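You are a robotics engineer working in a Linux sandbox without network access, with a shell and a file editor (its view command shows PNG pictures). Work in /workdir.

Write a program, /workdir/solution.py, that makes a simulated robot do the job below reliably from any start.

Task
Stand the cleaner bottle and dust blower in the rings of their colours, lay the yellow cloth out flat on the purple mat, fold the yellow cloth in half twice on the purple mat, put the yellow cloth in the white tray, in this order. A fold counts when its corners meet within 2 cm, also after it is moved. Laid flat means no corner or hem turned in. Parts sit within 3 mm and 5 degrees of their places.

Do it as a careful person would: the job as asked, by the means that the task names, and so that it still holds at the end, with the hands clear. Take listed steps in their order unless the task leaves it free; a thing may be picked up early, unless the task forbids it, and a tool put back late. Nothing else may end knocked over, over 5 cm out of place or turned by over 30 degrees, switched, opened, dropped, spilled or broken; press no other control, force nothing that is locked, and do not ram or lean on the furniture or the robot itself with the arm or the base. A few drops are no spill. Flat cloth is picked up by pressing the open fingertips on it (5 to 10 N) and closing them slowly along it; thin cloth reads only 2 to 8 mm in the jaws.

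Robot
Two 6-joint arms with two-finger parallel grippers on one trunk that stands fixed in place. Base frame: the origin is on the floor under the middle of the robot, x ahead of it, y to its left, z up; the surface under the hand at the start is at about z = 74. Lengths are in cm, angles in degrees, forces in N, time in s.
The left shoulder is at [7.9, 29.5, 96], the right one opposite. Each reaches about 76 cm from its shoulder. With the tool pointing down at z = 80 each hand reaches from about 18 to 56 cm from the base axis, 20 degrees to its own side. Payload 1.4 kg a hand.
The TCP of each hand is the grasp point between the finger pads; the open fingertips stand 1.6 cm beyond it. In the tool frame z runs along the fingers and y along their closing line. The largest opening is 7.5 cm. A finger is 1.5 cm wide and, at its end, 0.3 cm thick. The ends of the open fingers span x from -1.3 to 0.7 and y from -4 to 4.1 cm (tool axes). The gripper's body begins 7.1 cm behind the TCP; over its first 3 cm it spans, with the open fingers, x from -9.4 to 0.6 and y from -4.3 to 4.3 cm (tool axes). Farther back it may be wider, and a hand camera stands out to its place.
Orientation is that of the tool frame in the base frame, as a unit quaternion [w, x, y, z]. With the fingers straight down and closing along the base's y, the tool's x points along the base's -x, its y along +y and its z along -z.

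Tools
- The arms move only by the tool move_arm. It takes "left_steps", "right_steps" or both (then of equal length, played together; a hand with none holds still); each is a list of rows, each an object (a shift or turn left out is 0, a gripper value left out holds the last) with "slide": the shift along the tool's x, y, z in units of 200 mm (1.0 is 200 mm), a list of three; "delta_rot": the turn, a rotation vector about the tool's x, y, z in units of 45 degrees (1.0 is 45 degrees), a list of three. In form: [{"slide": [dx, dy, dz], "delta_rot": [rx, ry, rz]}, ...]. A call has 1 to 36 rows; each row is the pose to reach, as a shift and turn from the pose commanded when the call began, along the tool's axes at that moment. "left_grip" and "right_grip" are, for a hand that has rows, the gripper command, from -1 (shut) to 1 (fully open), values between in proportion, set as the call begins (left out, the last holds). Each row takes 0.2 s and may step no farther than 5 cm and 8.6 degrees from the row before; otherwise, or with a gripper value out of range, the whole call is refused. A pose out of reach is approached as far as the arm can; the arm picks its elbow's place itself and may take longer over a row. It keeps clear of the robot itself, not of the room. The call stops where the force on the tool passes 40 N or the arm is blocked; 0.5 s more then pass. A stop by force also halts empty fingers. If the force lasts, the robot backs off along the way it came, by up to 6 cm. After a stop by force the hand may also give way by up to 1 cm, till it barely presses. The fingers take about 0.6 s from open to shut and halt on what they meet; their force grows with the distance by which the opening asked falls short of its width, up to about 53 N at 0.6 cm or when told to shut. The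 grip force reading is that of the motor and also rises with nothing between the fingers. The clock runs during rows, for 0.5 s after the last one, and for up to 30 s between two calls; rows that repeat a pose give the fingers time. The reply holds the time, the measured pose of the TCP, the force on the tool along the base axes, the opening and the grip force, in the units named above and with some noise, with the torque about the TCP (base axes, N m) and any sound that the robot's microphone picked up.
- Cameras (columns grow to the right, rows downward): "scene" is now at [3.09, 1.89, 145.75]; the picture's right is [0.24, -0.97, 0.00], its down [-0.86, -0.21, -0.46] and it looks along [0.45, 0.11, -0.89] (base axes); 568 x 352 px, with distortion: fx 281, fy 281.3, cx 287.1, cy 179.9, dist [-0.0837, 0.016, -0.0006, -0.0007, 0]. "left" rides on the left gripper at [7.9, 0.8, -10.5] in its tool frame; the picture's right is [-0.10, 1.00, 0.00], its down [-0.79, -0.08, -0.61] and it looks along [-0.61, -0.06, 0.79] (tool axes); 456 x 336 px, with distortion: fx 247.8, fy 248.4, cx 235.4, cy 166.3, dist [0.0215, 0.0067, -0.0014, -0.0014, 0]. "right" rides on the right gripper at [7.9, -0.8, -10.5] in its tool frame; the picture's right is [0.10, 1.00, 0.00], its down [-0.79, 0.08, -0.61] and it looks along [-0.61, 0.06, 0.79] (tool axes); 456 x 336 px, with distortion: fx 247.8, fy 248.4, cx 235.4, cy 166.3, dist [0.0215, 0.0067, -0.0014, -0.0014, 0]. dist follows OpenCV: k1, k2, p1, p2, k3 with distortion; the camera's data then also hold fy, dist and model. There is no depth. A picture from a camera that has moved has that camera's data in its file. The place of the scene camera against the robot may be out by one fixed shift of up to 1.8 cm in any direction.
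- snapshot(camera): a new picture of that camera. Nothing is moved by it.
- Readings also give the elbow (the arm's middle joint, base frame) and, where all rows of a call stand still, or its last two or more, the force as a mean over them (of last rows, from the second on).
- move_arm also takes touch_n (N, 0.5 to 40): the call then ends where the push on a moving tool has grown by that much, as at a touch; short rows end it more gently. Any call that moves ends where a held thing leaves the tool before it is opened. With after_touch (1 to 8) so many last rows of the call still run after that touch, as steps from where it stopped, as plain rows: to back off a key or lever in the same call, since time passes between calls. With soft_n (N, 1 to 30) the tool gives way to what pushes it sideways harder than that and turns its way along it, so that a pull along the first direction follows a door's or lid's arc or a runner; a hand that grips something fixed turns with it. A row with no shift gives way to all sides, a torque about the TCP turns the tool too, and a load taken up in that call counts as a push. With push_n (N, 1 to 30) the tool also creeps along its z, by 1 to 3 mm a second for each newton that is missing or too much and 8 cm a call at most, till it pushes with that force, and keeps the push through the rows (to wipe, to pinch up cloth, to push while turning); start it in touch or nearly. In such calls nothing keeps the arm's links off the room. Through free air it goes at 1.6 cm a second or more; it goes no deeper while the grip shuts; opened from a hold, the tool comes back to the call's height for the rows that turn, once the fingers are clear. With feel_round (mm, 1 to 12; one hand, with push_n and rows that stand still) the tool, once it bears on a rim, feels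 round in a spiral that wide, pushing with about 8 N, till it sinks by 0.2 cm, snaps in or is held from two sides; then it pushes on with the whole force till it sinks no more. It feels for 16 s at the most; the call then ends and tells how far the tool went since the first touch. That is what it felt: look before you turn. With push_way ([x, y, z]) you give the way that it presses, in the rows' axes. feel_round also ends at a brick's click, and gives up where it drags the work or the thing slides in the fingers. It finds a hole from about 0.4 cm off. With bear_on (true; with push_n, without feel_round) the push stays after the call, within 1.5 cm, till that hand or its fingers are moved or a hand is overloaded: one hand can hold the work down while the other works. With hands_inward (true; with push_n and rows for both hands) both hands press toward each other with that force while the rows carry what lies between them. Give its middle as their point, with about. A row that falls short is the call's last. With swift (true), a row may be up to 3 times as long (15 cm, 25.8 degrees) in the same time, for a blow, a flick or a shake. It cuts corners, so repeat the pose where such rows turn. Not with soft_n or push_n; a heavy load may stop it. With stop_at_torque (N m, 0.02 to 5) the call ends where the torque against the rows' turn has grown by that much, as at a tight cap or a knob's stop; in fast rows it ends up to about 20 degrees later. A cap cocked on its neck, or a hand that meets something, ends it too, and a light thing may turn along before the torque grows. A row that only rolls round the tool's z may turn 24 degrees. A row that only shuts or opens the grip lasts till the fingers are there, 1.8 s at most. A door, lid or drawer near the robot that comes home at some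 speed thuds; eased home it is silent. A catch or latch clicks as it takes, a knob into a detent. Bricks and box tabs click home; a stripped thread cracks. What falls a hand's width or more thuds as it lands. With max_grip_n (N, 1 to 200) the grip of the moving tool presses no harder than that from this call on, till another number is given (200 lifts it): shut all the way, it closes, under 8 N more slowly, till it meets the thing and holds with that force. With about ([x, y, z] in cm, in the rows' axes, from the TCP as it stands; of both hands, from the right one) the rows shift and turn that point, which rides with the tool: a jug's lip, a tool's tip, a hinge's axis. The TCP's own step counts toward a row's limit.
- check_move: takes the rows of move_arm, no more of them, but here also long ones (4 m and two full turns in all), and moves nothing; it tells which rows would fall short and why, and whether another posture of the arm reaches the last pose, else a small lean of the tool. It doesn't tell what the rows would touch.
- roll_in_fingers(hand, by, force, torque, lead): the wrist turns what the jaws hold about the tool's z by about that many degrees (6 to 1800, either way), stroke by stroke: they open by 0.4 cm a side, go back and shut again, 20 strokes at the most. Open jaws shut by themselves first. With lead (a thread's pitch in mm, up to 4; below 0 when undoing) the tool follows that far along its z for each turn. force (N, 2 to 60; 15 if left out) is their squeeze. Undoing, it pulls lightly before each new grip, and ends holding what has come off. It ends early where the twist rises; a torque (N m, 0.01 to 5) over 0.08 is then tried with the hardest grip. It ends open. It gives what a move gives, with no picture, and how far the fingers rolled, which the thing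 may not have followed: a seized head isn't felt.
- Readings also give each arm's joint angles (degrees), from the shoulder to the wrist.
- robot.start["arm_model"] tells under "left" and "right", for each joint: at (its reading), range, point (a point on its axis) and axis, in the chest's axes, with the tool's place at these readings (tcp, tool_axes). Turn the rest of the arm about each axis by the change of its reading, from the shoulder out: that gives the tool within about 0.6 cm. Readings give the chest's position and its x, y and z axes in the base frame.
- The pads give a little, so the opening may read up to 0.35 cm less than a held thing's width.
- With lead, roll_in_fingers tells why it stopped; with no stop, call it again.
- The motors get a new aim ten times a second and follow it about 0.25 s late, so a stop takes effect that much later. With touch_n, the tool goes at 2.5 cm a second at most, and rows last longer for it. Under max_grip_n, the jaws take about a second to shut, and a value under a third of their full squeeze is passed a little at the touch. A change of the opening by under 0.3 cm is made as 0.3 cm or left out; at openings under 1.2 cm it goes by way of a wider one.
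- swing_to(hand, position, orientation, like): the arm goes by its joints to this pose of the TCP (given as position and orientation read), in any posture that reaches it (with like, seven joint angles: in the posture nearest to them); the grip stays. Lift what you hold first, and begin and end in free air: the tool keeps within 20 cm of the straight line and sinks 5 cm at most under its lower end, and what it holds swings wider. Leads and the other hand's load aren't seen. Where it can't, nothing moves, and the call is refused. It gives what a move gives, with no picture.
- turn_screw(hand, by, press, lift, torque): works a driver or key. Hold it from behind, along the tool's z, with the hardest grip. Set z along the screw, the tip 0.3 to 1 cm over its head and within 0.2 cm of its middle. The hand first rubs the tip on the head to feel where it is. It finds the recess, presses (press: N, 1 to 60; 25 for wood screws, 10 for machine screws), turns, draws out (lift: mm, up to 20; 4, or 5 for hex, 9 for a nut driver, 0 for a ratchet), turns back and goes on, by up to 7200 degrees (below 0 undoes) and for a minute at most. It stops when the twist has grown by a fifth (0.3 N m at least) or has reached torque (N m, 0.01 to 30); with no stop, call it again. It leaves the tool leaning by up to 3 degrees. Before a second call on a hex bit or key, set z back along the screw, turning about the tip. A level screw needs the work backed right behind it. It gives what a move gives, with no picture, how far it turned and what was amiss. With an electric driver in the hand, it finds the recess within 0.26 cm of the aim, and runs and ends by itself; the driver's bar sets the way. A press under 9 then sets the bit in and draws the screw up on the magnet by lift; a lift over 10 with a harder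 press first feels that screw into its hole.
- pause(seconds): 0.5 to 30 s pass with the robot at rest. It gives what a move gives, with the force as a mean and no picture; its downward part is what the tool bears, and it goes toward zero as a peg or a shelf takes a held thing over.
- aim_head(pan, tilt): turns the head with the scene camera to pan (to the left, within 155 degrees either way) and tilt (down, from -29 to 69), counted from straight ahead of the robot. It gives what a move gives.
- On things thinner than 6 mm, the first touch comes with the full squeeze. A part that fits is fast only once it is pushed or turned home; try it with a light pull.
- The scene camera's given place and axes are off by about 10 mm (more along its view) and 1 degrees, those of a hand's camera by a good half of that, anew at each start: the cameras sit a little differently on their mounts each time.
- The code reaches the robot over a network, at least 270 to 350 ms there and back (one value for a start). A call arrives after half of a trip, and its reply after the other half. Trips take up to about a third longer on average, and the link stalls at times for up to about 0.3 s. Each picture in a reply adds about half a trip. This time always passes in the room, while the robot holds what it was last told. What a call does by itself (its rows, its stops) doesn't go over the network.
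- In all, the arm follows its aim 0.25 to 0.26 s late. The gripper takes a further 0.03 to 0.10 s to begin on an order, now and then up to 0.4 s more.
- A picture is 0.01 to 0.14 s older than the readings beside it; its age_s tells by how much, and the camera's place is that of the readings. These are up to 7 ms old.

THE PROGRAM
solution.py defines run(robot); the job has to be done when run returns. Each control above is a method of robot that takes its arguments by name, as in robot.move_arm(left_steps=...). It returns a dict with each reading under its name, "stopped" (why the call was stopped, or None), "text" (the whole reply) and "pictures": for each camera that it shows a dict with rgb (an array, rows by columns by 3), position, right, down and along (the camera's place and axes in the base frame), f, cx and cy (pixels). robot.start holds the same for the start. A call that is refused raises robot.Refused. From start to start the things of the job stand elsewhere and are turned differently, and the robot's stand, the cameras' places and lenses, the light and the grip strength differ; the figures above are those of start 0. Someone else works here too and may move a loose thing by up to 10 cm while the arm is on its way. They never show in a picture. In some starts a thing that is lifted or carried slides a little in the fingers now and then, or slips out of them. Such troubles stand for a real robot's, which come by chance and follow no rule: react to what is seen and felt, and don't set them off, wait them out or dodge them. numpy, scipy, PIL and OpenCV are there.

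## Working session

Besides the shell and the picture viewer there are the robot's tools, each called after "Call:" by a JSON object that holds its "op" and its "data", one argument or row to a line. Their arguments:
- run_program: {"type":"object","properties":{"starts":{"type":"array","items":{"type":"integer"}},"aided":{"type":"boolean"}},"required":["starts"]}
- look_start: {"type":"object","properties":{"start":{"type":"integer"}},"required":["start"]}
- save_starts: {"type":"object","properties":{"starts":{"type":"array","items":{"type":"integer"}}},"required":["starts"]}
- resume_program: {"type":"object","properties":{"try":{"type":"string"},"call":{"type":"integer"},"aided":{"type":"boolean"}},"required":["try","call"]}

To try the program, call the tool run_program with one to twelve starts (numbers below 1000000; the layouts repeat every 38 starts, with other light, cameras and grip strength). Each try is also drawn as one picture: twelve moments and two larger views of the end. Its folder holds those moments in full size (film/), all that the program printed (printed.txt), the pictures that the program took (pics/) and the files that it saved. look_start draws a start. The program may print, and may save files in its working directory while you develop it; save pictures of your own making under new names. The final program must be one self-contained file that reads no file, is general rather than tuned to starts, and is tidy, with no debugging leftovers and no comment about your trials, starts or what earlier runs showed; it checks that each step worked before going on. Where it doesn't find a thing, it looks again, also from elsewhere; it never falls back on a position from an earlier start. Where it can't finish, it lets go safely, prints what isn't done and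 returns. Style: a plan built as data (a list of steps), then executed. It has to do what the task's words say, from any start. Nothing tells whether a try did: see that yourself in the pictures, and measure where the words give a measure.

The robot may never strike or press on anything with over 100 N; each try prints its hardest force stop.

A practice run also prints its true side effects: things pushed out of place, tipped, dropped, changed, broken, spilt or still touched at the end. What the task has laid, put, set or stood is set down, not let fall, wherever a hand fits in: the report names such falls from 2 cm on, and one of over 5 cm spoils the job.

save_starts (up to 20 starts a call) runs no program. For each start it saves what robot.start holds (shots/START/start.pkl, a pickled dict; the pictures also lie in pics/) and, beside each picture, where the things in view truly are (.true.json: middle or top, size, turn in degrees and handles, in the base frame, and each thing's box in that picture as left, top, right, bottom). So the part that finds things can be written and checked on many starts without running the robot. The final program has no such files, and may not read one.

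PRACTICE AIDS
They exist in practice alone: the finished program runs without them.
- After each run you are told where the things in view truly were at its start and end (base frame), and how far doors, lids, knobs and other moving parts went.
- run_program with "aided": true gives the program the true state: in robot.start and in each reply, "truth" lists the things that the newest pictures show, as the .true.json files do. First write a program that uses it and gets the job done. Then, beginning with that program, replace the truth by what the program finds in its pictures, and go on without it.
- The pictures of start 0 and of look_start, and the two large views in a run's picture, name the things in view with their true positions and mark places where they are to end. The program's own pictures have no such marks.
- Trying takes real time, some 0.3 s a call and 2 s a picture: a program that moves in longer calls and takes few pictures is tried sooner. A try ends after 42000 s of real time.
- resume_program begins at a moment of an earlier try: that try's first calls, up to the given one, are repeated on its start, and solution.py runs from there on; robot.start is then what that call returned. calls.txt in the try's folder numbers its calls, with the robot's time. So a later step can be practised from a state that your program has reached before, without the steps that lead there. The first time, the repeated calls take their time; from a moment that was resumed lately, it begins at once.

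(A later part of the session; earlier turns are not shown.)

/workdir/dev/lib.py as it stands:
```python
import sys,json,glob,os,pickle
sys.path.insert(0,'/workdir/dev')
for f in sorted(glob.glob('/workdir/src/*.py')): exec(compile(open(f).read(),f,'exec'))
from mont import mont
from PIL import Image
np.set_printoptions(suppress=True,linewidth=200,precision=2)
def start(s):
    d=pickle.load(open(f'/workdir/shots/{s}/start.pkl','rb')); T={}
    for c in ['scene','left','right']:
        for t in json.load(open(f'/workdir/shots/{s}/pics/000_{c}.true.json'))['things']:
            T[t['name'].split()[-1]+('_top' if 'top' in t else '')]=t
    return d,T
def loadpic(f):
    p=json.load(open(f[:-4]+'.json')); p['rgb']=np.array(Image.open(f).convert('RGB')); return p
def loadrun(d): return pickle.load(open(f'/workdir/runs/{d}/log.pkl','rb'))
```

```bash
cd /workdir && cat dev/q.py dev/x.py dev/hooks.py dev/b.sh dev/e30.py dev/tv.py; for i in 59 60 61 62 63 64 65; do echo "--- e$i"; cat dev/e$i.py; done
```

```text
def report(d, tag, park=True):
    if park: d.worker.park()
    TAG[0] = tag; sheet = d.sheet(); q = Quad(sheet, d.survey.mat_yaw); dbg('>>', tag, 'share %.2f' % sheet.share, quad_text(d, q)); return sheet, q
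def poke_axes(d, h, *points, yaw=0, lean=8):
    options = []
    for twist in range(-90, 91, 15):
        for tilt in {lean, -8, 0, 16, 24, 32, 40}:
            axes = facing(d.survey.mat_yaw + yaw + twist, tilt)
            margin = d.worker.margin(h, [d.touching(p, axes, z) for p in points for z in (0, 5)])
            options.append((min(margin, 1.5) - 0.004 * abs(twist) - 0.01 * abs(tilt - lean), twist, tilt, axes))
    best = max(options, key=lambda o: o[0]); dbg('   posture', h, '%.1f' % best[0], best[1:3]); return best[3]
def pin(d, h, p, force=8, yaw=0):
    ax = {h: poke_axes(d, h, p, yaw=yaw)}; d.hover({h: p}, ax, 3.5, opening=0); d.press({h: p}, ax, force); d.bear_down([h], force, hold=2, bear_on=True)
def stroke(d, h, a, b, force=3, yaw=0, opening=0, step=1.0, lean=8, rise=5):
    ax = {h: poke_axes(d, h, a, b, yaw=yaw, lean=lean)}; d.hover({h: a}, ax, 3.5, opening=opening); d.press({h: a}, ax, force)
    d.bear_down([h], force, {h: b - a}, step=step, hold=1); dbg('   stroked', h, (d.fingertips(h)[:2] - b).round(1), 'h %.2f' % d.height(h), 'F', d.arms[h].force)
    if rise: d.rise([h], rise)
def closeup(d, h, p, tag, yaw=0, height=5, lean=15):
    d.hover({h: p}, {h: poke_axes(d, h, p, yaw=yaw, lean=lean)}, height, opening=7.5); peek(tag, h)
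def shake(d, offsets, hands=HANDS):
    args = {}
    for h in hands:
        R = d.arms[h].told[1]; args[h + '_steps'] = [{'slide': (np.array(o, float) @ R / 20).tolist()} for o in offsets]
    r = d.rig.call('move_arm', swift=True, **args); dbg('   shaken', r['stopped'], [d.arms[h].gap for h in hands])
def pull(d, points, shifts, force=4, yaws=None, lean=8):
    axes = {h: poke_axes(d, h, points[h], points[h] + shifts[h], yaw=(yaws or {}).get(h, 0), lean=lean) for h in points}
    d.hover(points, axes, 4, opening=0); d.press(points, axes, force, 0.3); d.slide(shifts, force); d.rise(list(points), 5)
def hem_views(d, q, tag):
    for h, k in (('left', 3), ('right', 0)):
        closeup(d, h, q.corners[k] + 2 * q.ahead - SIGN[h] * 5 * q.left, tag, height=7, lean=5)
def skim(d, h, a, b, clear=0.25, yaw=0, opening=0, leg=2.0, lean=8):
    axes = poke_axes(d, h, a, b, yaw=yaw, lean=lean); arm = d.arms[h]
    d.hover({h: a}, {h: axes}, 4, opening=opening); d.press({h: a}, {h: axes}, 2); h0 = d.height(h); H = []
    n = math.ceil(length(b - a) / leg); lift = 0.3
    for k in range(n + 1):
        d.rig.move({h: d.touching(a + (b - a) * k / n, axes, h0 + clear + lift)}, step=0.7, hold=1)
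        H.append(d.height(h) - h0); lift += 0.7 * (clear - H[-1])
    dbg('   skim', h, 'h0 %.2f' % h0, np.round(H, 2), 'lift %.2f' % lift); d.rise([h], 5)
def grip_hem(d, sheet, ends, inset, depth, phi):
    corners = dict(zip(HANDS, sheet.points[ends])); hems = {h: sheet.hems(i, 8) for h, i in zip(HANDS, ends)}
    along = {'left': hems['left'][0], 'right': hems['right'][1]}; inward = {h: SIGN[h] * left_of(along[h]) for h in HANDS}
    ridges = {h: along[h] * math.cos(math.radians(phi)) + inward[h] * math.sin(math.radians(phi)) for h in HANDS}
    points = {h: corners[h] + inset * along[h] + depth * inward[h] for h in HANDS}
    merit, axes = d.pair_postures(points, ridges, twists=(0, 12, -12), both_ways=False); dbg('   merit %.1f' % merit)
    d.hover(points, axes, 4)
    for h in HANDS:
        close = d.sheet(h); out = -unit(along[h] + inward[h]); shift = close.points[close.extreme(out, corners[h])] - corners[h]; dbg('   shift', shift)
        points[h] = points[h] + shift
    d.pinch(points, axes)
    return SIDE - 2 * (inset + 2 * math.sin(math.radians(phi)))
def lay_back(d, span, phi, tilt=0, low=3.5, back=1.3, drag=4.5, looks=True):
    yaw = 90 - phi; end = max(d.near + 11, 35.5); half_way = (d.middle() + [58, 0]) / 2
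    def look(tag):
        if looks: peek(tag, 'left')
    d.carry_pair([(*half_way, 20, span - 0.3, yaw), (60, 0, 37, span, yaw), (68, 0, 37, span, yaw)], hold=4); look('hang'); peek('hang')
    d.carry_pair([(67, 0, 32, span, yaw), (end + 7, 0, 7, span, yaw, tilt), (end, 0, low, span, yaw, tilt)]); look('low')
    d.carry_pair([(end + 0.75 * back, 0, 1, span - 0.3, yaw, tilt), (end + back, 0, 0.6, span - 0.3, yaw)], step=0.8, exact=True)
    d.bear_down(HANDS, 5, hold=3); d.bear_down(HANDS, 5, hold=5, opening=PINCH + 0.6); look('open')
    d.slide({h: d.spot(-drag, (0.6 + 2 * math.sin(math.radians(phi))) * s) - d.spot(0, 0) for h, s in SIGN.items()}); look('slid')
    d.rise(HANDS)
def near_ends(d, sheet):
    return list(d.hems_of(sheet)[0][1:])
def smooth_out(d, h, start, out, roll=1.5, force=5, tag=None):
    merit, axes = d.postures(h, start + 3 * out, left_of(out), twists=(0, 15, -15, 30, -30))[0]
    way = unit(axes[:2, 1]) * np.sign(axes[:2, 1] @ out); axes = turn(at(left_of(way), 0) * -roll) @ axes
    d.hover({h: start}, {h: axes}, 4, opening=0); d.press({h: start}, {h: axes}, force)
    if tag: peek(tag, h)
    for opening in (2.5, 5, 7.5):
        d.bear_down([h], force, {h: start + opening / 2 * way - d.fingertips(h)[:2]}, step=0.7, hold=1, opening=opening)
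        if tag and opening > 3: peek(tag, h)
    y = d.arms[h].pose[1][:, 1]; dbg('   smoothed', h, 'merit %.1f' % merit, 'off', (d.fingertips(h)[:2] - start - 3.75 * way).round(1), 'outer up %.2f' % (7.5 * y[2] * np.sign(y[:2] @ way)), 'gap', d.arms[h].gap)
    d.rise([h], 5)
def iron_corner(d, h, q, k, roll=2.5, force=5, tag=None, aside=0, depth=6.5):
    hems = q.hems(k); out = -unit(hems.sum(0)); corner = q.corners[k]
    merit, axes = d.postures(h, corner - 3 * out, left_of(out), lean=0, twists=(0, 15, -15, 30, -30))[0]
    way = unit(axes[:2, 1]) * np.sign(axes[:2, 1] @ out); axes = turn(at(left_of(way), 0) * -roll) @ axes
    d.hover({h: corner - depth * way}, {h: axes}, 5, opening=0); close = d.sheet(h)
    shift = sum(hems[1 - i] * close.edge_offset(corner + 4 * hems[i], hems[1 - i], 2.5) for i in (0, 1)); corner = corner + shift
    low = 0.7 * np.clip(-axes[2, 0] * 8, -1, 1) * axes[:2, 0]; start = corner - depth * way - low + aside * left_of(way)
    d.press({h: start}, {h: axes}, force)
    for opening in (2.5, 5, 6.2, 7.5):
        d.bear_down([h], force, {h: start + opening / 2 * way - d.fingertips(h)[:2]}, step=0.7, hold=1, opening=opening)
        if tag and opening > 3: peek(tag, h)
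    y = d.arms[h].pose[1][:, 1]; dbg('   ironed', h, 'merit %.1f lean %.0f' % (merit, math.degrees(math.acos(-axes[2, 2]))), 'shift', shift.round(1), 'off', ((d.fingertips(h)[:2] - start - 3.75 * way) @ np.c_[way, left_of(way)]).round(1), 'outer up %.2f' % (7.5 * y[2] * np.sign(y[:2] @ way)))
    d.rise([h], 5)
    if tag: peek(tag, h); peek(tag)
import traceback
def true_cloth():
    c = next((t for t in LOG[-1][2].get('truth', []) if 'cloth' in t['name']), None)
    return (own(c['own_corners']), c) if c else (None, None)
def gaps_text(kind, way=None):
    C, c = true_cloth()
    if C is None: return ''
    C = C @ turn([0, 0, bearing(way) if way is not None else WORK[0].survey.mat_yaw + (FIRST_WAY if kind == 1 else SECOND_WAY - 90)])
    D = length(C[:, None] - C[None])
    if kind == 1:
        pairs = min((((0, 1), (2, 3)), ((0, 3), (1, 2))), key=lambda p: max(D[q] for q in p))
        out = []
        for a, b in sorted(pairs, key=lambda q: -C[q[0], 1]):
            if C[a, 2] < C[b, 2]: a, b = b, a
            out.append('%.2f (%.1f %.1f %.1f)' % (D[a, b], *(C[a] - C[b])))
        return 'max %.2f  L %s R %s' % (max(D[q] for q in pairs), *out)
    m = C.mean(0) * [1, 1, 0]
    return 'max %.2f ' % D.max() + ' '.join('(%.1f %.1f %.1f)' % tuple(p - m) for p in C[np.argsort(-C[:, 2])])
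def quad_text(s, q):
    t = 'sides %s ragged %.1f blunt %.1f mid %s yaw %.0f' % (q.sides.round(1), q.ragged, q.blunt, s.on_bench(q.middle).round(1), bearing(q.ahead) - s.survey.mat_yaw)
    return t
_sb = Setback.__init__
def _setback(self, *a):
    f = sys._getframe(1); names = []
    while f and len(names) < 4: names.append(f.f_code.co_name); f = f.f_back
    dbg('  !! SETBACK', *a, '<'.join(names)); Exception.__init__(self, *a)
Setback.__init__ = _setback
def _init(s, r, robot):
    if not WORK: WORK.append(s)
after(Worker, '__init__', _init)
def _stood(s, r, thing):
    dbg('== stood', thing.name, 't=%.0f' % now())
    if thing is BLOWER: WORK.append(1); save_state(s.worker, 'stood')
after(Stander, 'stand', _stood)
def announce(cls, *names):
    for n in names: before(cls, n, lambda s, *a, n=n, **k: dbg('-- %s' % n, short([x for x in a if isinstance(x, (float, int, str))]), 't=%.0f' % now()))
announce(Spreader, 'trail', 'fetch', 'lay_forward', 'lay_backward', 'open_out')
announce(Draper, 'put_down')
announce(Folder, 'fold_once', 'fold_twice', 'draw_into_tray')
after(Draper, 'pinch', lambda s, r, points, axes, *a, **k: dbg('   pinched', ' '.join('%s %s yaw %.0f lean %.0f gap %.2f' % (h, s.on_bench(p).round(1), wrap(bearing(axes[h][:2, 1]) - 90), math.degrees(math.acos(min(1, -axes[h][2, 2]))), s.arms[h].gap) for h, p in points.items())))
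def _flat(s, r, sheet):
    q = Quad(sheet, s.survey.mat_yaw); dbg('   flat?', r, 'share %.2f' % sheet.share, quad_text(s, q))
    if r: dbg('== FLAT t=%.0f' % now(), cloth_text(true_cloth()[1]) if true_cloth()[1] else ''); save_state(s.worker, 'flat')
after(Spreader, 'is_flat', _flat)
after(Spreader, 'hems_of', lambda s, r, sheet: dbg('   hems', ' '.join('%.1f:%s-%s' % (f, s.on_bench(sheet.points[a]).round(), s.on_bench(sheet.points[b]).round()) for f, a, b in r[:3])))
_lying = Folder.lying
def lying(s, way, depth, width, leeway, what):
    caller = sys._getframe(1).f_code.co_name
    TAG[0] = what.replace(' ', '_'); sb = s.survey_bench
    def spy():
        sheet = sb(); dbg('   lying', what, quad_text(s, Quad(sheet, s.survey.mat_yaw + way)))
        if caller in ('fold_once', 'match_hems') and what == 'folded': dbg('== FOLD1' if leeway < 3 else '== rough1', gaps_text(1))
        if (caller, what) == ('fold_twice', 'folded twice'): dbg('== FOLD2' if leeway < 3 else '== rough2', gaps_text(2))
        return sheet
    s.survey_bench = spy
    try: return _lying(s, way, depth, width, leeway, what)
    finally: del s.survey_bench
Folder.lying = lying
after(Folder, 'in_compartment', lambda s, r: dbg('== TRAY', r, gaps_text(2), 't=%.0f' % now()))
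PEEKS = [True]
def ends_text(s, hand, along):
    C = true_cloth()[0]
    if C is None: return ''
    D = length(C[:, :2] - s.fingertips(hand)[:2]); side = (C[:, :2] - s.fingertips(hand)[:2]) @ along
    return '%s gap %.2f +%s -%s' % (hand, s.arms[hand].gap, D[side > 0].round(1), D[side < 0].round(1))
def _fold(s, ahead, end, way, tilt):
    if PEEKS: peek('pinched'); dbg('   held', *[ends_text(s, h, ahead) for h in HANDS])
before(Folder, 'fold', _fold)
def resumed(robot, state):
    w = load_state(robot, state); WORK.append(1); open('state.txt', 'w').write(state)
    for a in w.arms.values(): a.told = a.read; a.adrift = True
    w.rig.move({h: a.goal for h, a in w.arms.items()})
    return w
def run_number(): return int(os.getcwd().split('/')[-1].split('_')[0])
whole = run
def guarded(f):
    def run(robot):
        try: f(robot)
        except (Trouble, Setback) as e: dbg('TROUBLE', e); peek('trouble')
        except Exception: dbg('CRASH', traceback.format_exc())
        finally: dbg('== END t=%.0f' % now()); dump(robot, TAGS)
    return run


after(Folder, 'hem_misses', lambda s, r, *a: dbg('   misses L %.2f R %.2f' % (r['left'], r['right'])))
after(Folder, 'pinch_layers', lambda s, r, h, *a: dbg('   layers', h, 'gap', s.arms[h].gap))
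after(Folder, 'scoop', lambda s, r, q: dbg('   scooped gap', s.arms['left'].gap, 'tips in %.1f' % ((q.corners[1:3].mean(0) - s.fingertips('left')[:2]) @ q.ahead), 'h %.1f' % s.height('left')))


import pickle, time, sys, os
TAGS = []; TAG = [None]; WORK = []
LOG = []
OUT = open('dbg.txt', 'w')
np.set_printoptions(suppress=True, linewidth=220, precision=2)
def dbg(*a): print('[%d]' % len(LOG), *a, file=OUT, flush=True)
_call = Rig.call
def _logged(self, name, **kw):
    t0 = time.time()
    r = _call(self, name, **kw)
    LOG.append((name, {k: (v if not k.endswith('_steps') else len(v)) for k, v in kw.items()}, {k: v for k, v in r.items() if k != 'text'}, time.time() - t0))
    if name == 'snapshot':
        f = sys._getframe(1); names = []
        while f and len(names) < 1:
            if f.f_code.co_name not in ('look', 'sheet', 'overview', 'g', 'call', '<lambda>'): names.append(f.f_code.co_name)
            f = f.f_back
        TAGS.append((TAG[0] or names[0], len(LOG))); TAG[0] = None
        c = next((t for t in r.get('truth', []) if 'cloth' in t['name']), None)
        if c and kw['camera'] == 'scene' and WORK and WORK[0].tray and WORK[1:]: dbg('  <%s>' % TAGS[-1][0], cloth_text(c))
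    for k, v in r.items():
        if 'out of reach' in k: dbg('   REACH', k[:10], v[:120])
    if r.get('stopped') and not (kw.get('touch_n') and 'as much as was asked' in r['stopped']): dbg('   STOPPED', r['stopped'][:150])
    return r
Rig.call = _logged
def truth(robot, key, top=False):
    for r in [l[2] for l in LOG[::-1]] + [robot.start]:
        for t in r.get('truth', []):
            if key in t['name'] and ('top' in t) == top: return t
def dump(robot, extra=None):
    pickle.dump(dict(start=robot.start, log=LOG, extra=extra), open('log.pkl', 'wb'))
def short(v):
    if isinstance(v, Shape): return v.name
    if isinstance(v, View): return '<%s>' % getattr(v, 'name', '')
    if isinstance(v, np.ndarray):
        if v.shape == (3, 3): return 'R(z=%s)' % v[:, 2].round(2)
        return str(v.round(2)) if v.size < 13 else '<%s>' % (v.shape,)
    if isinstance(v, (tuple, list)): return '(' + ', '.join(short(x) for x in v[:6]) + ')'
    if isinstance(v, dict): return '{' + ', '.join(f'{short(k)}: {short(x)}' for k, x in v.items()) + '}'
    if isinstance(v, (float, np.floating)): return '%.2f' % v
    return str(v)[:40]
def trace(cls, *names, args=False):
    for name in names:
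        def make(f, name):
            def g(self, *a, **k):
                t0 = time.process_time(); r = f(self, *a, **k)
                dbg(name, short(a) if args else '', '->', short(r), '(%.1fs)' % (time.process_time() - t0) if time.process_time() - t0 > 1 else ''); return r
            return g
        setattr(cls, name, make(getattr(cls, name), name))
def save_state(w, name):
    sv = w.survey
    pickle.dump(dict(state=sv.state, prior=sv.prior, mounts=sv.mounts, tray=w.tray, poses={t.name: p for t, p in w.poses.items()}, told={h: a.told for h, a in w.arms.items()},
                     start={k: v for k, v in w.rig.robot.start.items() if k in ('arm_model', 'chest position')}, call=len(LOG)), open(name + '.pkl', 'wb'))
    dbg('saved', name)
def load_state(robot, path):
    S = pickle.load(open('/workdir/runs/' + path + '.pkl', 'rb'))
    robot.start.update(S['start'])
    w = Worker(robot); sv = w.survey; sv.state, sv.prior, sv.mounts, w.tray = S['state'], S['prior'], S['mounts'], S['tray']
    for t in RINGS:
        if t.name in S['poses']: w.poses[t] = S['poses'][t.name]
    for h, a in w.arms.items(): a.offsets = sv.state[sv.PARTS[h]][:6]; a.told = S['told'][h]
    return w
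def now(): return next((l[2]['t'] for l in LOG[::-1] if 't' in l[2]), 0)
def own(C):
    w = WORK[0]; tm = truth(w.rig.robot, 'mat', True); C = np.array(C, float)
    return at(w.survey.from_mat((C[:, :2] - tm['top'][:2]) @ turn([0, 0, 45 * round(w.survey.mat_yaw / 45)])[:2, :2]), C[:, 2] - 74) if tm else C
def cloth_text(c):
    C = own(c['own_corners'])
    return 't=%.0f open %.2f top %.1f ' % (now(), c['lies_open'], c['top_z'] - 74) + ' '.join('(%.1f %.1f %.1f)' % tuple(p) for p in C) + ' sides ' + str(length(C - np.roll(C, -1, 0)).round(1))
def peek(tag, cam='scene'):
    TAG[0] = tag; return WORK[0].survey.look(cam)
def after(cls, name, f):
    old = getattr(cls, name)
    def g(self, *a, **k):
        r = old(self, *a, **k); f(self, r, *a, **k); return r
    setattr(cls, name, g)
def before(cls, name, f):
    old = getattr(cls, name)
    def g(self, *a, **k):
        f(self, *a, **k); return old(self, *a, **k)
    setattr(cls, name, g)
def start_number(): return int(os.getcwd().split('start')[-1])
def watch_margin(w, ways, **k):
    for h, way in ways.items():
        rows = in_steps([w.tips(h)], zip(way), 4, 20); m = [w.margin(h, [w.reaching(h, r[0])]) for r in rows]
        if min(m) < 0.3: dbg('   margin', h, '%.1f' % min(m), 'at', rows[int(np.argmin(m))][0][0])
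before(Worker, 'sweep', watch_margin)
#!/bin/bash
cd /workdir; cat src/*.py dev/hooks.py dev/x.py dev/y.py ${2:+dev/$2.py} dev/$1.py > solution.py; python -m py_compile solution.py && echo built
SETBACKS = 1; ROUNDS = 8
def _saved(name):
    def f(s, r, *a): save_state(s.worker, '%s%d' % (name, len(LOG)))
    return f
after(Folder, 'fold_once', _saved('strip')); after(Folder, 'fold_twice', _saved('packet'))
run = guarded(whole)
# usage: tv.py [xscale] [ccols] run[:n,n] ... [tags]: rectified top views (scene) and hand pictures
exec(open('/workdir/dev/rp.py').read())
scale=1;cols=6;MARK=False;W=24;runs=[];filt=[];K=6.5
for a in sys.argv[1:]:
    if a[0]=='x' and a[1] in '.0123': scale=float(a[1:])
    elif a[0]=='c' and a[1:].isdigit(): cols=int(a[1:])
    elif a=='mark': MARK=True
    elif a[0]=='w' and a[1:].isdigit(): W=int(a[1:])
    elif '_start' in a: runs.append(a)
    else: filt.append(a)
ims=[];labs=[]
for spec in runs:
    run,_,ns=spec.partition(':'); p=f'/workdir/runs/{run}/state.txt'
    w,D=worker_of(run,open(p).read() if os.path.exists(p) else run+'/stood'); L=D['log']
    for tag,n in D['extra']:
        c=L[n-1][1]['camera']
        if ns:
            if str(n) not in ns.split(','): continue
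        elif filt and not any((f==tag+':'+c or f==tag or (f.endswith('*') and tag.startswith(f[:-1])) or f==':'+c) for f in filt): continue
        v=view_at(w,D,n); N=int(48*K*scale)
        if c=='scene':
            R=turn([0,0,w.survey.mat_yaw])[:2,:2]; u=np.linspace(W,-W,N); g=np.stack(np.meshgrid(u,u,indexing='ij'),-1)@R.T+R@[46.5,0]+[0,0]
            yl=np.argwhere(v.colour('yellow'))[:,::-1]; P=v.on_plane(yl,w.table)[:,:2]; P=P[(np.abs(w.survey.to_mat(P))<[35,50]).all(1)]
            if len(P)>100: g=g-R@[46.5,0]+np.round((np.percentile(P,1,0)+np.percentile(P,99,0))/2)
            im=cv2.remap(v.rgb,v.project(at(g,w.table+.2)).astype(np.float32),None,cv2.INTER_CUBIC)
            T=L[n-1][2].get('truth',[]); cl=next((t for t in T if 'cloth' in t['name']),None); tm=next((t for l in [D['start']]+[x[2] for x in L] for t in l.get('truth',[]) if 'mat' in t['name'] and 'top' in t),None)
            if MARK and cl:
                for C in np.array(cl['own_corners']):
                    p=at(C[:2]-tm['top'][:2]+w.survey.mat_middle,C[2]-74+w.table); xy=v.on_plane(v.project(p[None]),w.table+.2)[0,:2]; r,cc=(W-(xy-g.mean((0,1)))@R)/(2*W)*N
                    cv2.circle(im,(int(cc),int(r)),4,(255,0,0) if C[2]>74.25 else (0,0,255),1)
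        else: im=cv2.resize(np.ascontiguousarray(v.rgb[::-1,::-1][:,60:396]),(N,N),interpolation=cv2.INTER_AREA)
        im=np.clip(im*(215/max(np.percentile(im[...,0],95),60)),0,255).astype(np.uint8)
        ims.append(im); labs.append(f'{run.replace("_start"," s")} {n} {tag}')
mont(ims,'/workdir/view/a.png',cols,1,labs)
--- e59
def go(robot):
    w = resumed(robot, '089_start%d/stood' % start_number()); d = Spreader(w); sheet = d.survey_bench(); q = Quad(sheet, 0)
    hem_views(d, q, 'before')
    tips = {h: sheet.points[sheet.extreme(s * q.left - q.ahead)] for h, s in SIGN.items()}
    pull(d, {h: tips[h] + 1.8 * q.ahead - 2.2 * s * q.left for h, s in SIGN.items()}, {h: -4 * q.ahead + 1.2 * s * q.left for h, s in SIGN.items()})
    sheet, q = report(d, 'corners')
    m = q.corners[[0, 3]].mean(0); m = m + sheet.edge_offset(m, q.ahead, 5) * q.ahead
    pull(d, {'left': m + 1.6 * q.ahead}, {'left': -3 * q.ahead})
    sheet, q = report(d, 'middle'); hem_views(d, q, 'after'); w.park()
run = guarded(go)
--- e60
def go(robot):
    w = resumed(robot, '089_start%d/stood' % start_number()); d = Spreader(w); sheet = d.survey_bench(); q = Quad(sheet, 0)
    C = true_cloth()[0][:, :2]; k = length(C - q.corners[3]).argmin(); tip = C[k]; ideal = C[k - 1] + C[(k + 1) % 4] - C[(k + 2) % 4]
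    inward = unit(tip - ideal); dbg('flap', tip, ideal, length(tip - ideal))
    p = tip - 1.2 * inward; ax = {'left': poke_axes(d, 'left', p, p + 7 * inward, yaw=-60)}
    d.hover({'left': p}, ax, 4, opening=0); d.press({'left': p}, ax, 5, 0.3)
    for i in range(4):
        d.slide({'left': 1.8 * inward}, 5); peek('in%d' % i); dbg('   finger', d.fingertips('left'))
    d.rise(['left'], 5); closeup(d, 'left', tip, 'rolled', yaw=-60); report(d, 'rolled')
run = guarded(go)
--- e61
def go(robot):
    w = resumed(robot, '089_start%d/stood' % start_number()); d = Spreader(w); sheet = d.survey_bench(); q = Quad(sheet, 0)
    for k, h in ((0, 'right'), (1, 'right'), (2, 'left'), (3, 'left')):
        out = unit(q.corners[k] - q.middle); c = q.corners[k]
        closeup(d, h, c - 1 * out, 'before%d' % k, height=6, lean=15)
        skim(d, h, c - 10 * out, c + 3.5 * out, yaw=wrap(bearing(out) + 90, 180))
        closeup(d, h, c - 1 * out, 'after%d' % k, height=6, lean=15)
        if k in (1, 3): report(d, 'done%d' % k)
run = guarded(go)
--- e62
def go(robot):
    w = resumed(robot, '089_start%d/stood' % start_number()); d = Spreader(w); sheet = d.survey_bench()
    inset, depth, phi, kw = [(2.0, 3.2, 0, dict(low=5.5, back=3, drag=6.5, tilt=15)), (2.5, 2.5, 45, dict(low=3, back=0.3, drag=2.5)), (3.2, 1.4, 90, dict(low=3, back=0.3, drag=2.5))][(run_number() - 97) % 3]
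    span = grip_hem(d, sheet, near_ends(d, sheet), inset, depth, phi)
    lay_back(d, span + 0.3, phi, **kw); sheet, q = report(d, 'laid'); hem_views(d, q, 'after'); w.park()
run = guarded(go)
--- e63
def go(robot):
    w = resumed(robot, '089_start%d/stood' % start_number()); d = Spreader(w); sheet = d.survey_bench(); q = Quad(sheet, 0)
    if start_number() == 1:
        for k, (h, share) in enumerate((('left', 0.5), ('left', 0.25), ('left', 0.75))):
            smooth_out(d, h, q.corners[3] + share * (q.corners[2] - q.corners[3]) - 4.6 * q.left, q.left, tag='left%d' % k)
        report(d, 'left')
        for k, (h, share) in enumerate((('left', 0.7), ('right', 0.3))):
            smooth_out(d, h, q.corners[1] + share * (q.corners[2] - q.corners[1]) - 4.6 * q.ahead, q.ahead, tag='far%d' % k)
        report(d, 'far')
    else:
        for k, h in ((1, 'right'), (2, 'left')):
            out = unit(q.corners[k] - q.middle); smooth_out(d, h, q.corners[k] - 7 * out, out, tag='c%d' % k)
        report(d, 'far')
run = guarded(go)
--- e64
def go(robot):
    w = resumed(robot, '089_start%d/stood' % start_number()); d = Spreader(w); sheet = d.survey_bench(); q = Quad(sheet, 0); h = 'left'
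    out = unit(q.corners[2] - q.middle)
    def tip():
        C = true_cloth()[0]; return C[length(C[:, :2] - q.corners[2]).argmin(), :2]
    side = d.postures(h, tip(), left_of(out), twists=(0, 15, -15, 30, -30))[0][1]
    def show(tag):
        d.hover({h: tip() - 0.5 * out}, {h: side}, 3, opening=7.5); peek(tag, h); peek(tag); C = true_cloth()[0]; dbg('>>', tag, C[length(C[:, :2] - q.corners[2]).argmin()])
    show('begin')
    p = tip() - 3.5 * out; d.hover({h: p}, {h: side}, 4, opening=0); d.press({h: p}, {h: side}, 5); d.bear_down([h], 5, hold=4, opening=7.0); peek('iron', h); peek('iron')
    w.rig.call('pause', seconds=30); d.rise([h], 4); show('pressed')
    p = tip() - 3.3 * out; merit, ax = d.postures(h, p, out)[0]; dbg('merit', merit)
    d.hover({h: p}, {h: ax}, 4); d.pinch({h: p}, {h: ax}); peek('bis', h); d.lower([h], 0.3); d.bear_down([h], 5, hold=3); d.bear_down([h], 5, hold=5, opening=4.6); d.slide({h: 1.5 * out}); d.rise([h], 4); show('bisector')
    p = tip() - 2.6 * out
    d.hover({h: p}, {h: side}, 4); d.press({h: p}, {h: side}, 6); peek('acr', h); d.bear_down([h], 6, hold=7, opening=0.6); peek('acr', h); d.bear_down([h], 5, hold=5, opening=4.8); d.rise([h], 4); show('across')
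run = guarded(go)
--- e65
def go(robot):
    w = resumed(robot, '089_start%d/stood' % start_number()); d = Spreader(w); sheet = d.survey_bench(); q = Quad(sheet, 0); h = 'left'
    for i, aside in enumerate((0, 0.6, -0.6)): iron_corner(d, h, q, 2, tag='p%d' % i, aside=aside)
    iron_corner(d, h, q, 3, tag='near')
run = guarded(go)
```

```bash
cd /workdir && for r in runs/089_start*; do echo $r $(grep -E "^\[[0-9]+\] (-- (open_out|lay_|trail|fetch)|== (FLAT|END))" $r/dbg.txt | sed -E 's/\[([0-9]+)\] (--|==) ([a-zA-Z_]+).*/\1:\3/' | tr '\n' ' '); done; cat dev/rp.py; python - <<'E'
import pickle,glob
for r in sorted(glob.glob('/workdir/runs/089_start*')):
    D=pickle.load(open(r+'/log.pkl','rb')); print(r[-12:], [n for t,n in D['extra'] if t=='survey_bench'][:6])
E
```

```text
runs/089_start1 86:open_out 94:trail 109:trail 119:lay_forward 136:lay_forward 153:lay_forward 170:lay_forward 215:lay_forward 230:lay_backward 251:lay_backward 263:END
runs/089_start12 206:END
runs/089_start13 87:open_out 95:trail 110:trail 121:lay_forward 128:open_out 136:trail 151:trail 161:lay_forward 176:lay_backward 207:lay_forward 224:lay_forward 234:open_out 241:trail 256:trail 266:lay_forward 276:open_out 284:trail 299:trail 310:lay_forward 325:lay_backward 337:END
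runs/089_start17 86:open_out 94:trail 109:trail 119:lay_forward 134:lay_backward 155:lay_backward 176:lay_backward 206:lay_forward 221:lay_backward 242:lay_backward 271:lay_backward 283:END
runs/089_start2 88:open_out 96:trail 109:open_out 117:trail 128:lay_forward 146:lay_forward 153:open_out 161:trail 174:open_out 182:trail 197:trail 208:lay_forward 223:lay_backward 244:lay_backward 265:lay_backward 276:END
runs/089_start21 104:open_out 112:trail 127:trail 144:lay_forward 166:lay_backward 187:lay_backward 208:lay_backward 229:lay_backward 250:lay_backward 271:lay_backward 292:lay_backward 303:END
runs/089_start27 95:open_out 103:trail 118:trail 129:lay_forward 136:open_out 144:trail 154:lay_forward 161:open_out 169:trail 184:trail 201:lay_forward 218:lay_forward 242:lay_forward 257:lay_backward 278:lay_backward 306:lay_backward 318:END
runs/089_start3 87:open_out 95:trail 110:trail 121:lay_forward 136:lay_backward 157:lay_backward 177:lay_backward 198:lay_backward 219:lay_backward 240:lay_backward 261:lay_backward 273:END
runs/089_start34 95:open_out 103:trail 118:trail 129:lay_forward 144:lay_backward 165:lay_backward 178:open_out 186:trail 201:trail 211:lay_forward 228:lay_forward 243:lay_backward 256:FLAT 345:END
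runs/089_start5 87:open_out 95:trail 117:trail 127:lay_forward 142:lay_backward 165:lay_forward 182:lay_forward 197:lay_backward 220:lay_forward 242:lay_backward 281:END
runs/089_start8 97:open_out 105:trail 120:trail 130:lay_forward 137:open_out 152:trail 167:trail 177:lay_forward 184:open_out 192:trail 207:trail 218:lay_forward 268:lay_forward 283:lay_backward 296:FLAT 410:END
runs/089_start9 86:open_out 94:trail 109:trail 120:lay_forward 135:lay_backward 156:lay_backward 169:FLAT 269:END
# replay helpers: views from a run's log with the calibration of a saved state
exec(open('/workdir/dev/lib.py').read())
class Fake:
    def __init__(s,st): s.start=st
def worker_of(run,state):
    D=loadrun(run); S=pickle.load(open('/workdir/runs/'+state+'.pkl','rb')); st=dict(D['start']); st.update(S['start'])
    w=Worker(Fake(st)); sv=w.survey; sv.state,sv.prior,sv.mounts,w.tray=S['state'],S['prior'],S['mounts'],S['tray']
    for t in RINGS:
        if t.name in S['poses']: w.poses[t]=S['poses'][t.name]
    for h,a in w.arms.items(): a.offsets=sv.state[sv.PARTS[h]][:6]
    return w,D
def view_at(w,D,n):
    L=D['log']; r=next((l[2] for l in L[:n][::-1] if 'left_position' in l[2]),None)
    if r:
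        for a in w.arms.values(): a.take(r); a.told=a.read
    c=L[n-1][1]['camera']; return w.survey.view(c,L[n-1][2]['pictures'][c])
s/089_start1 [86, 126, 143, 160, 177, 205]
/089_start12 []
/089_start13 [87, 128, 168, 189, 214, 234]
/089_start17 [86, 126, 147, 168, 189, 213]
s/089_start2 [88, 109, 135, 153, 174, 215]
/089_start21 [104, 151, 179, 200, 221, 242]
/089_start27 [95, 136, 161, 208, 225, 249]
s/089_start3 [87, 128, 149, 169, 190, 211]
/089_start34 [95, 136, 157, 178, 218, 235]
s/089_start5 [87, 134, 155, 172, 189, 210]
s/089_start8 [97, 137, 184, 225, 250, 275]
s/089_start9 [86, 127, 148, 169]
```

```bash
cd /workdir && python dev/tv.py x.85 c6 mark w27 089_start1:126 089_start13:128,168 089_start17:126 089_start2:135,215 089_start21:151 089_start27:136,161,208 089_start3:128 089_start34:136,218 089_start5:134 089_start8:137,184,225 089_start9:127
```

```text
(no output)
```

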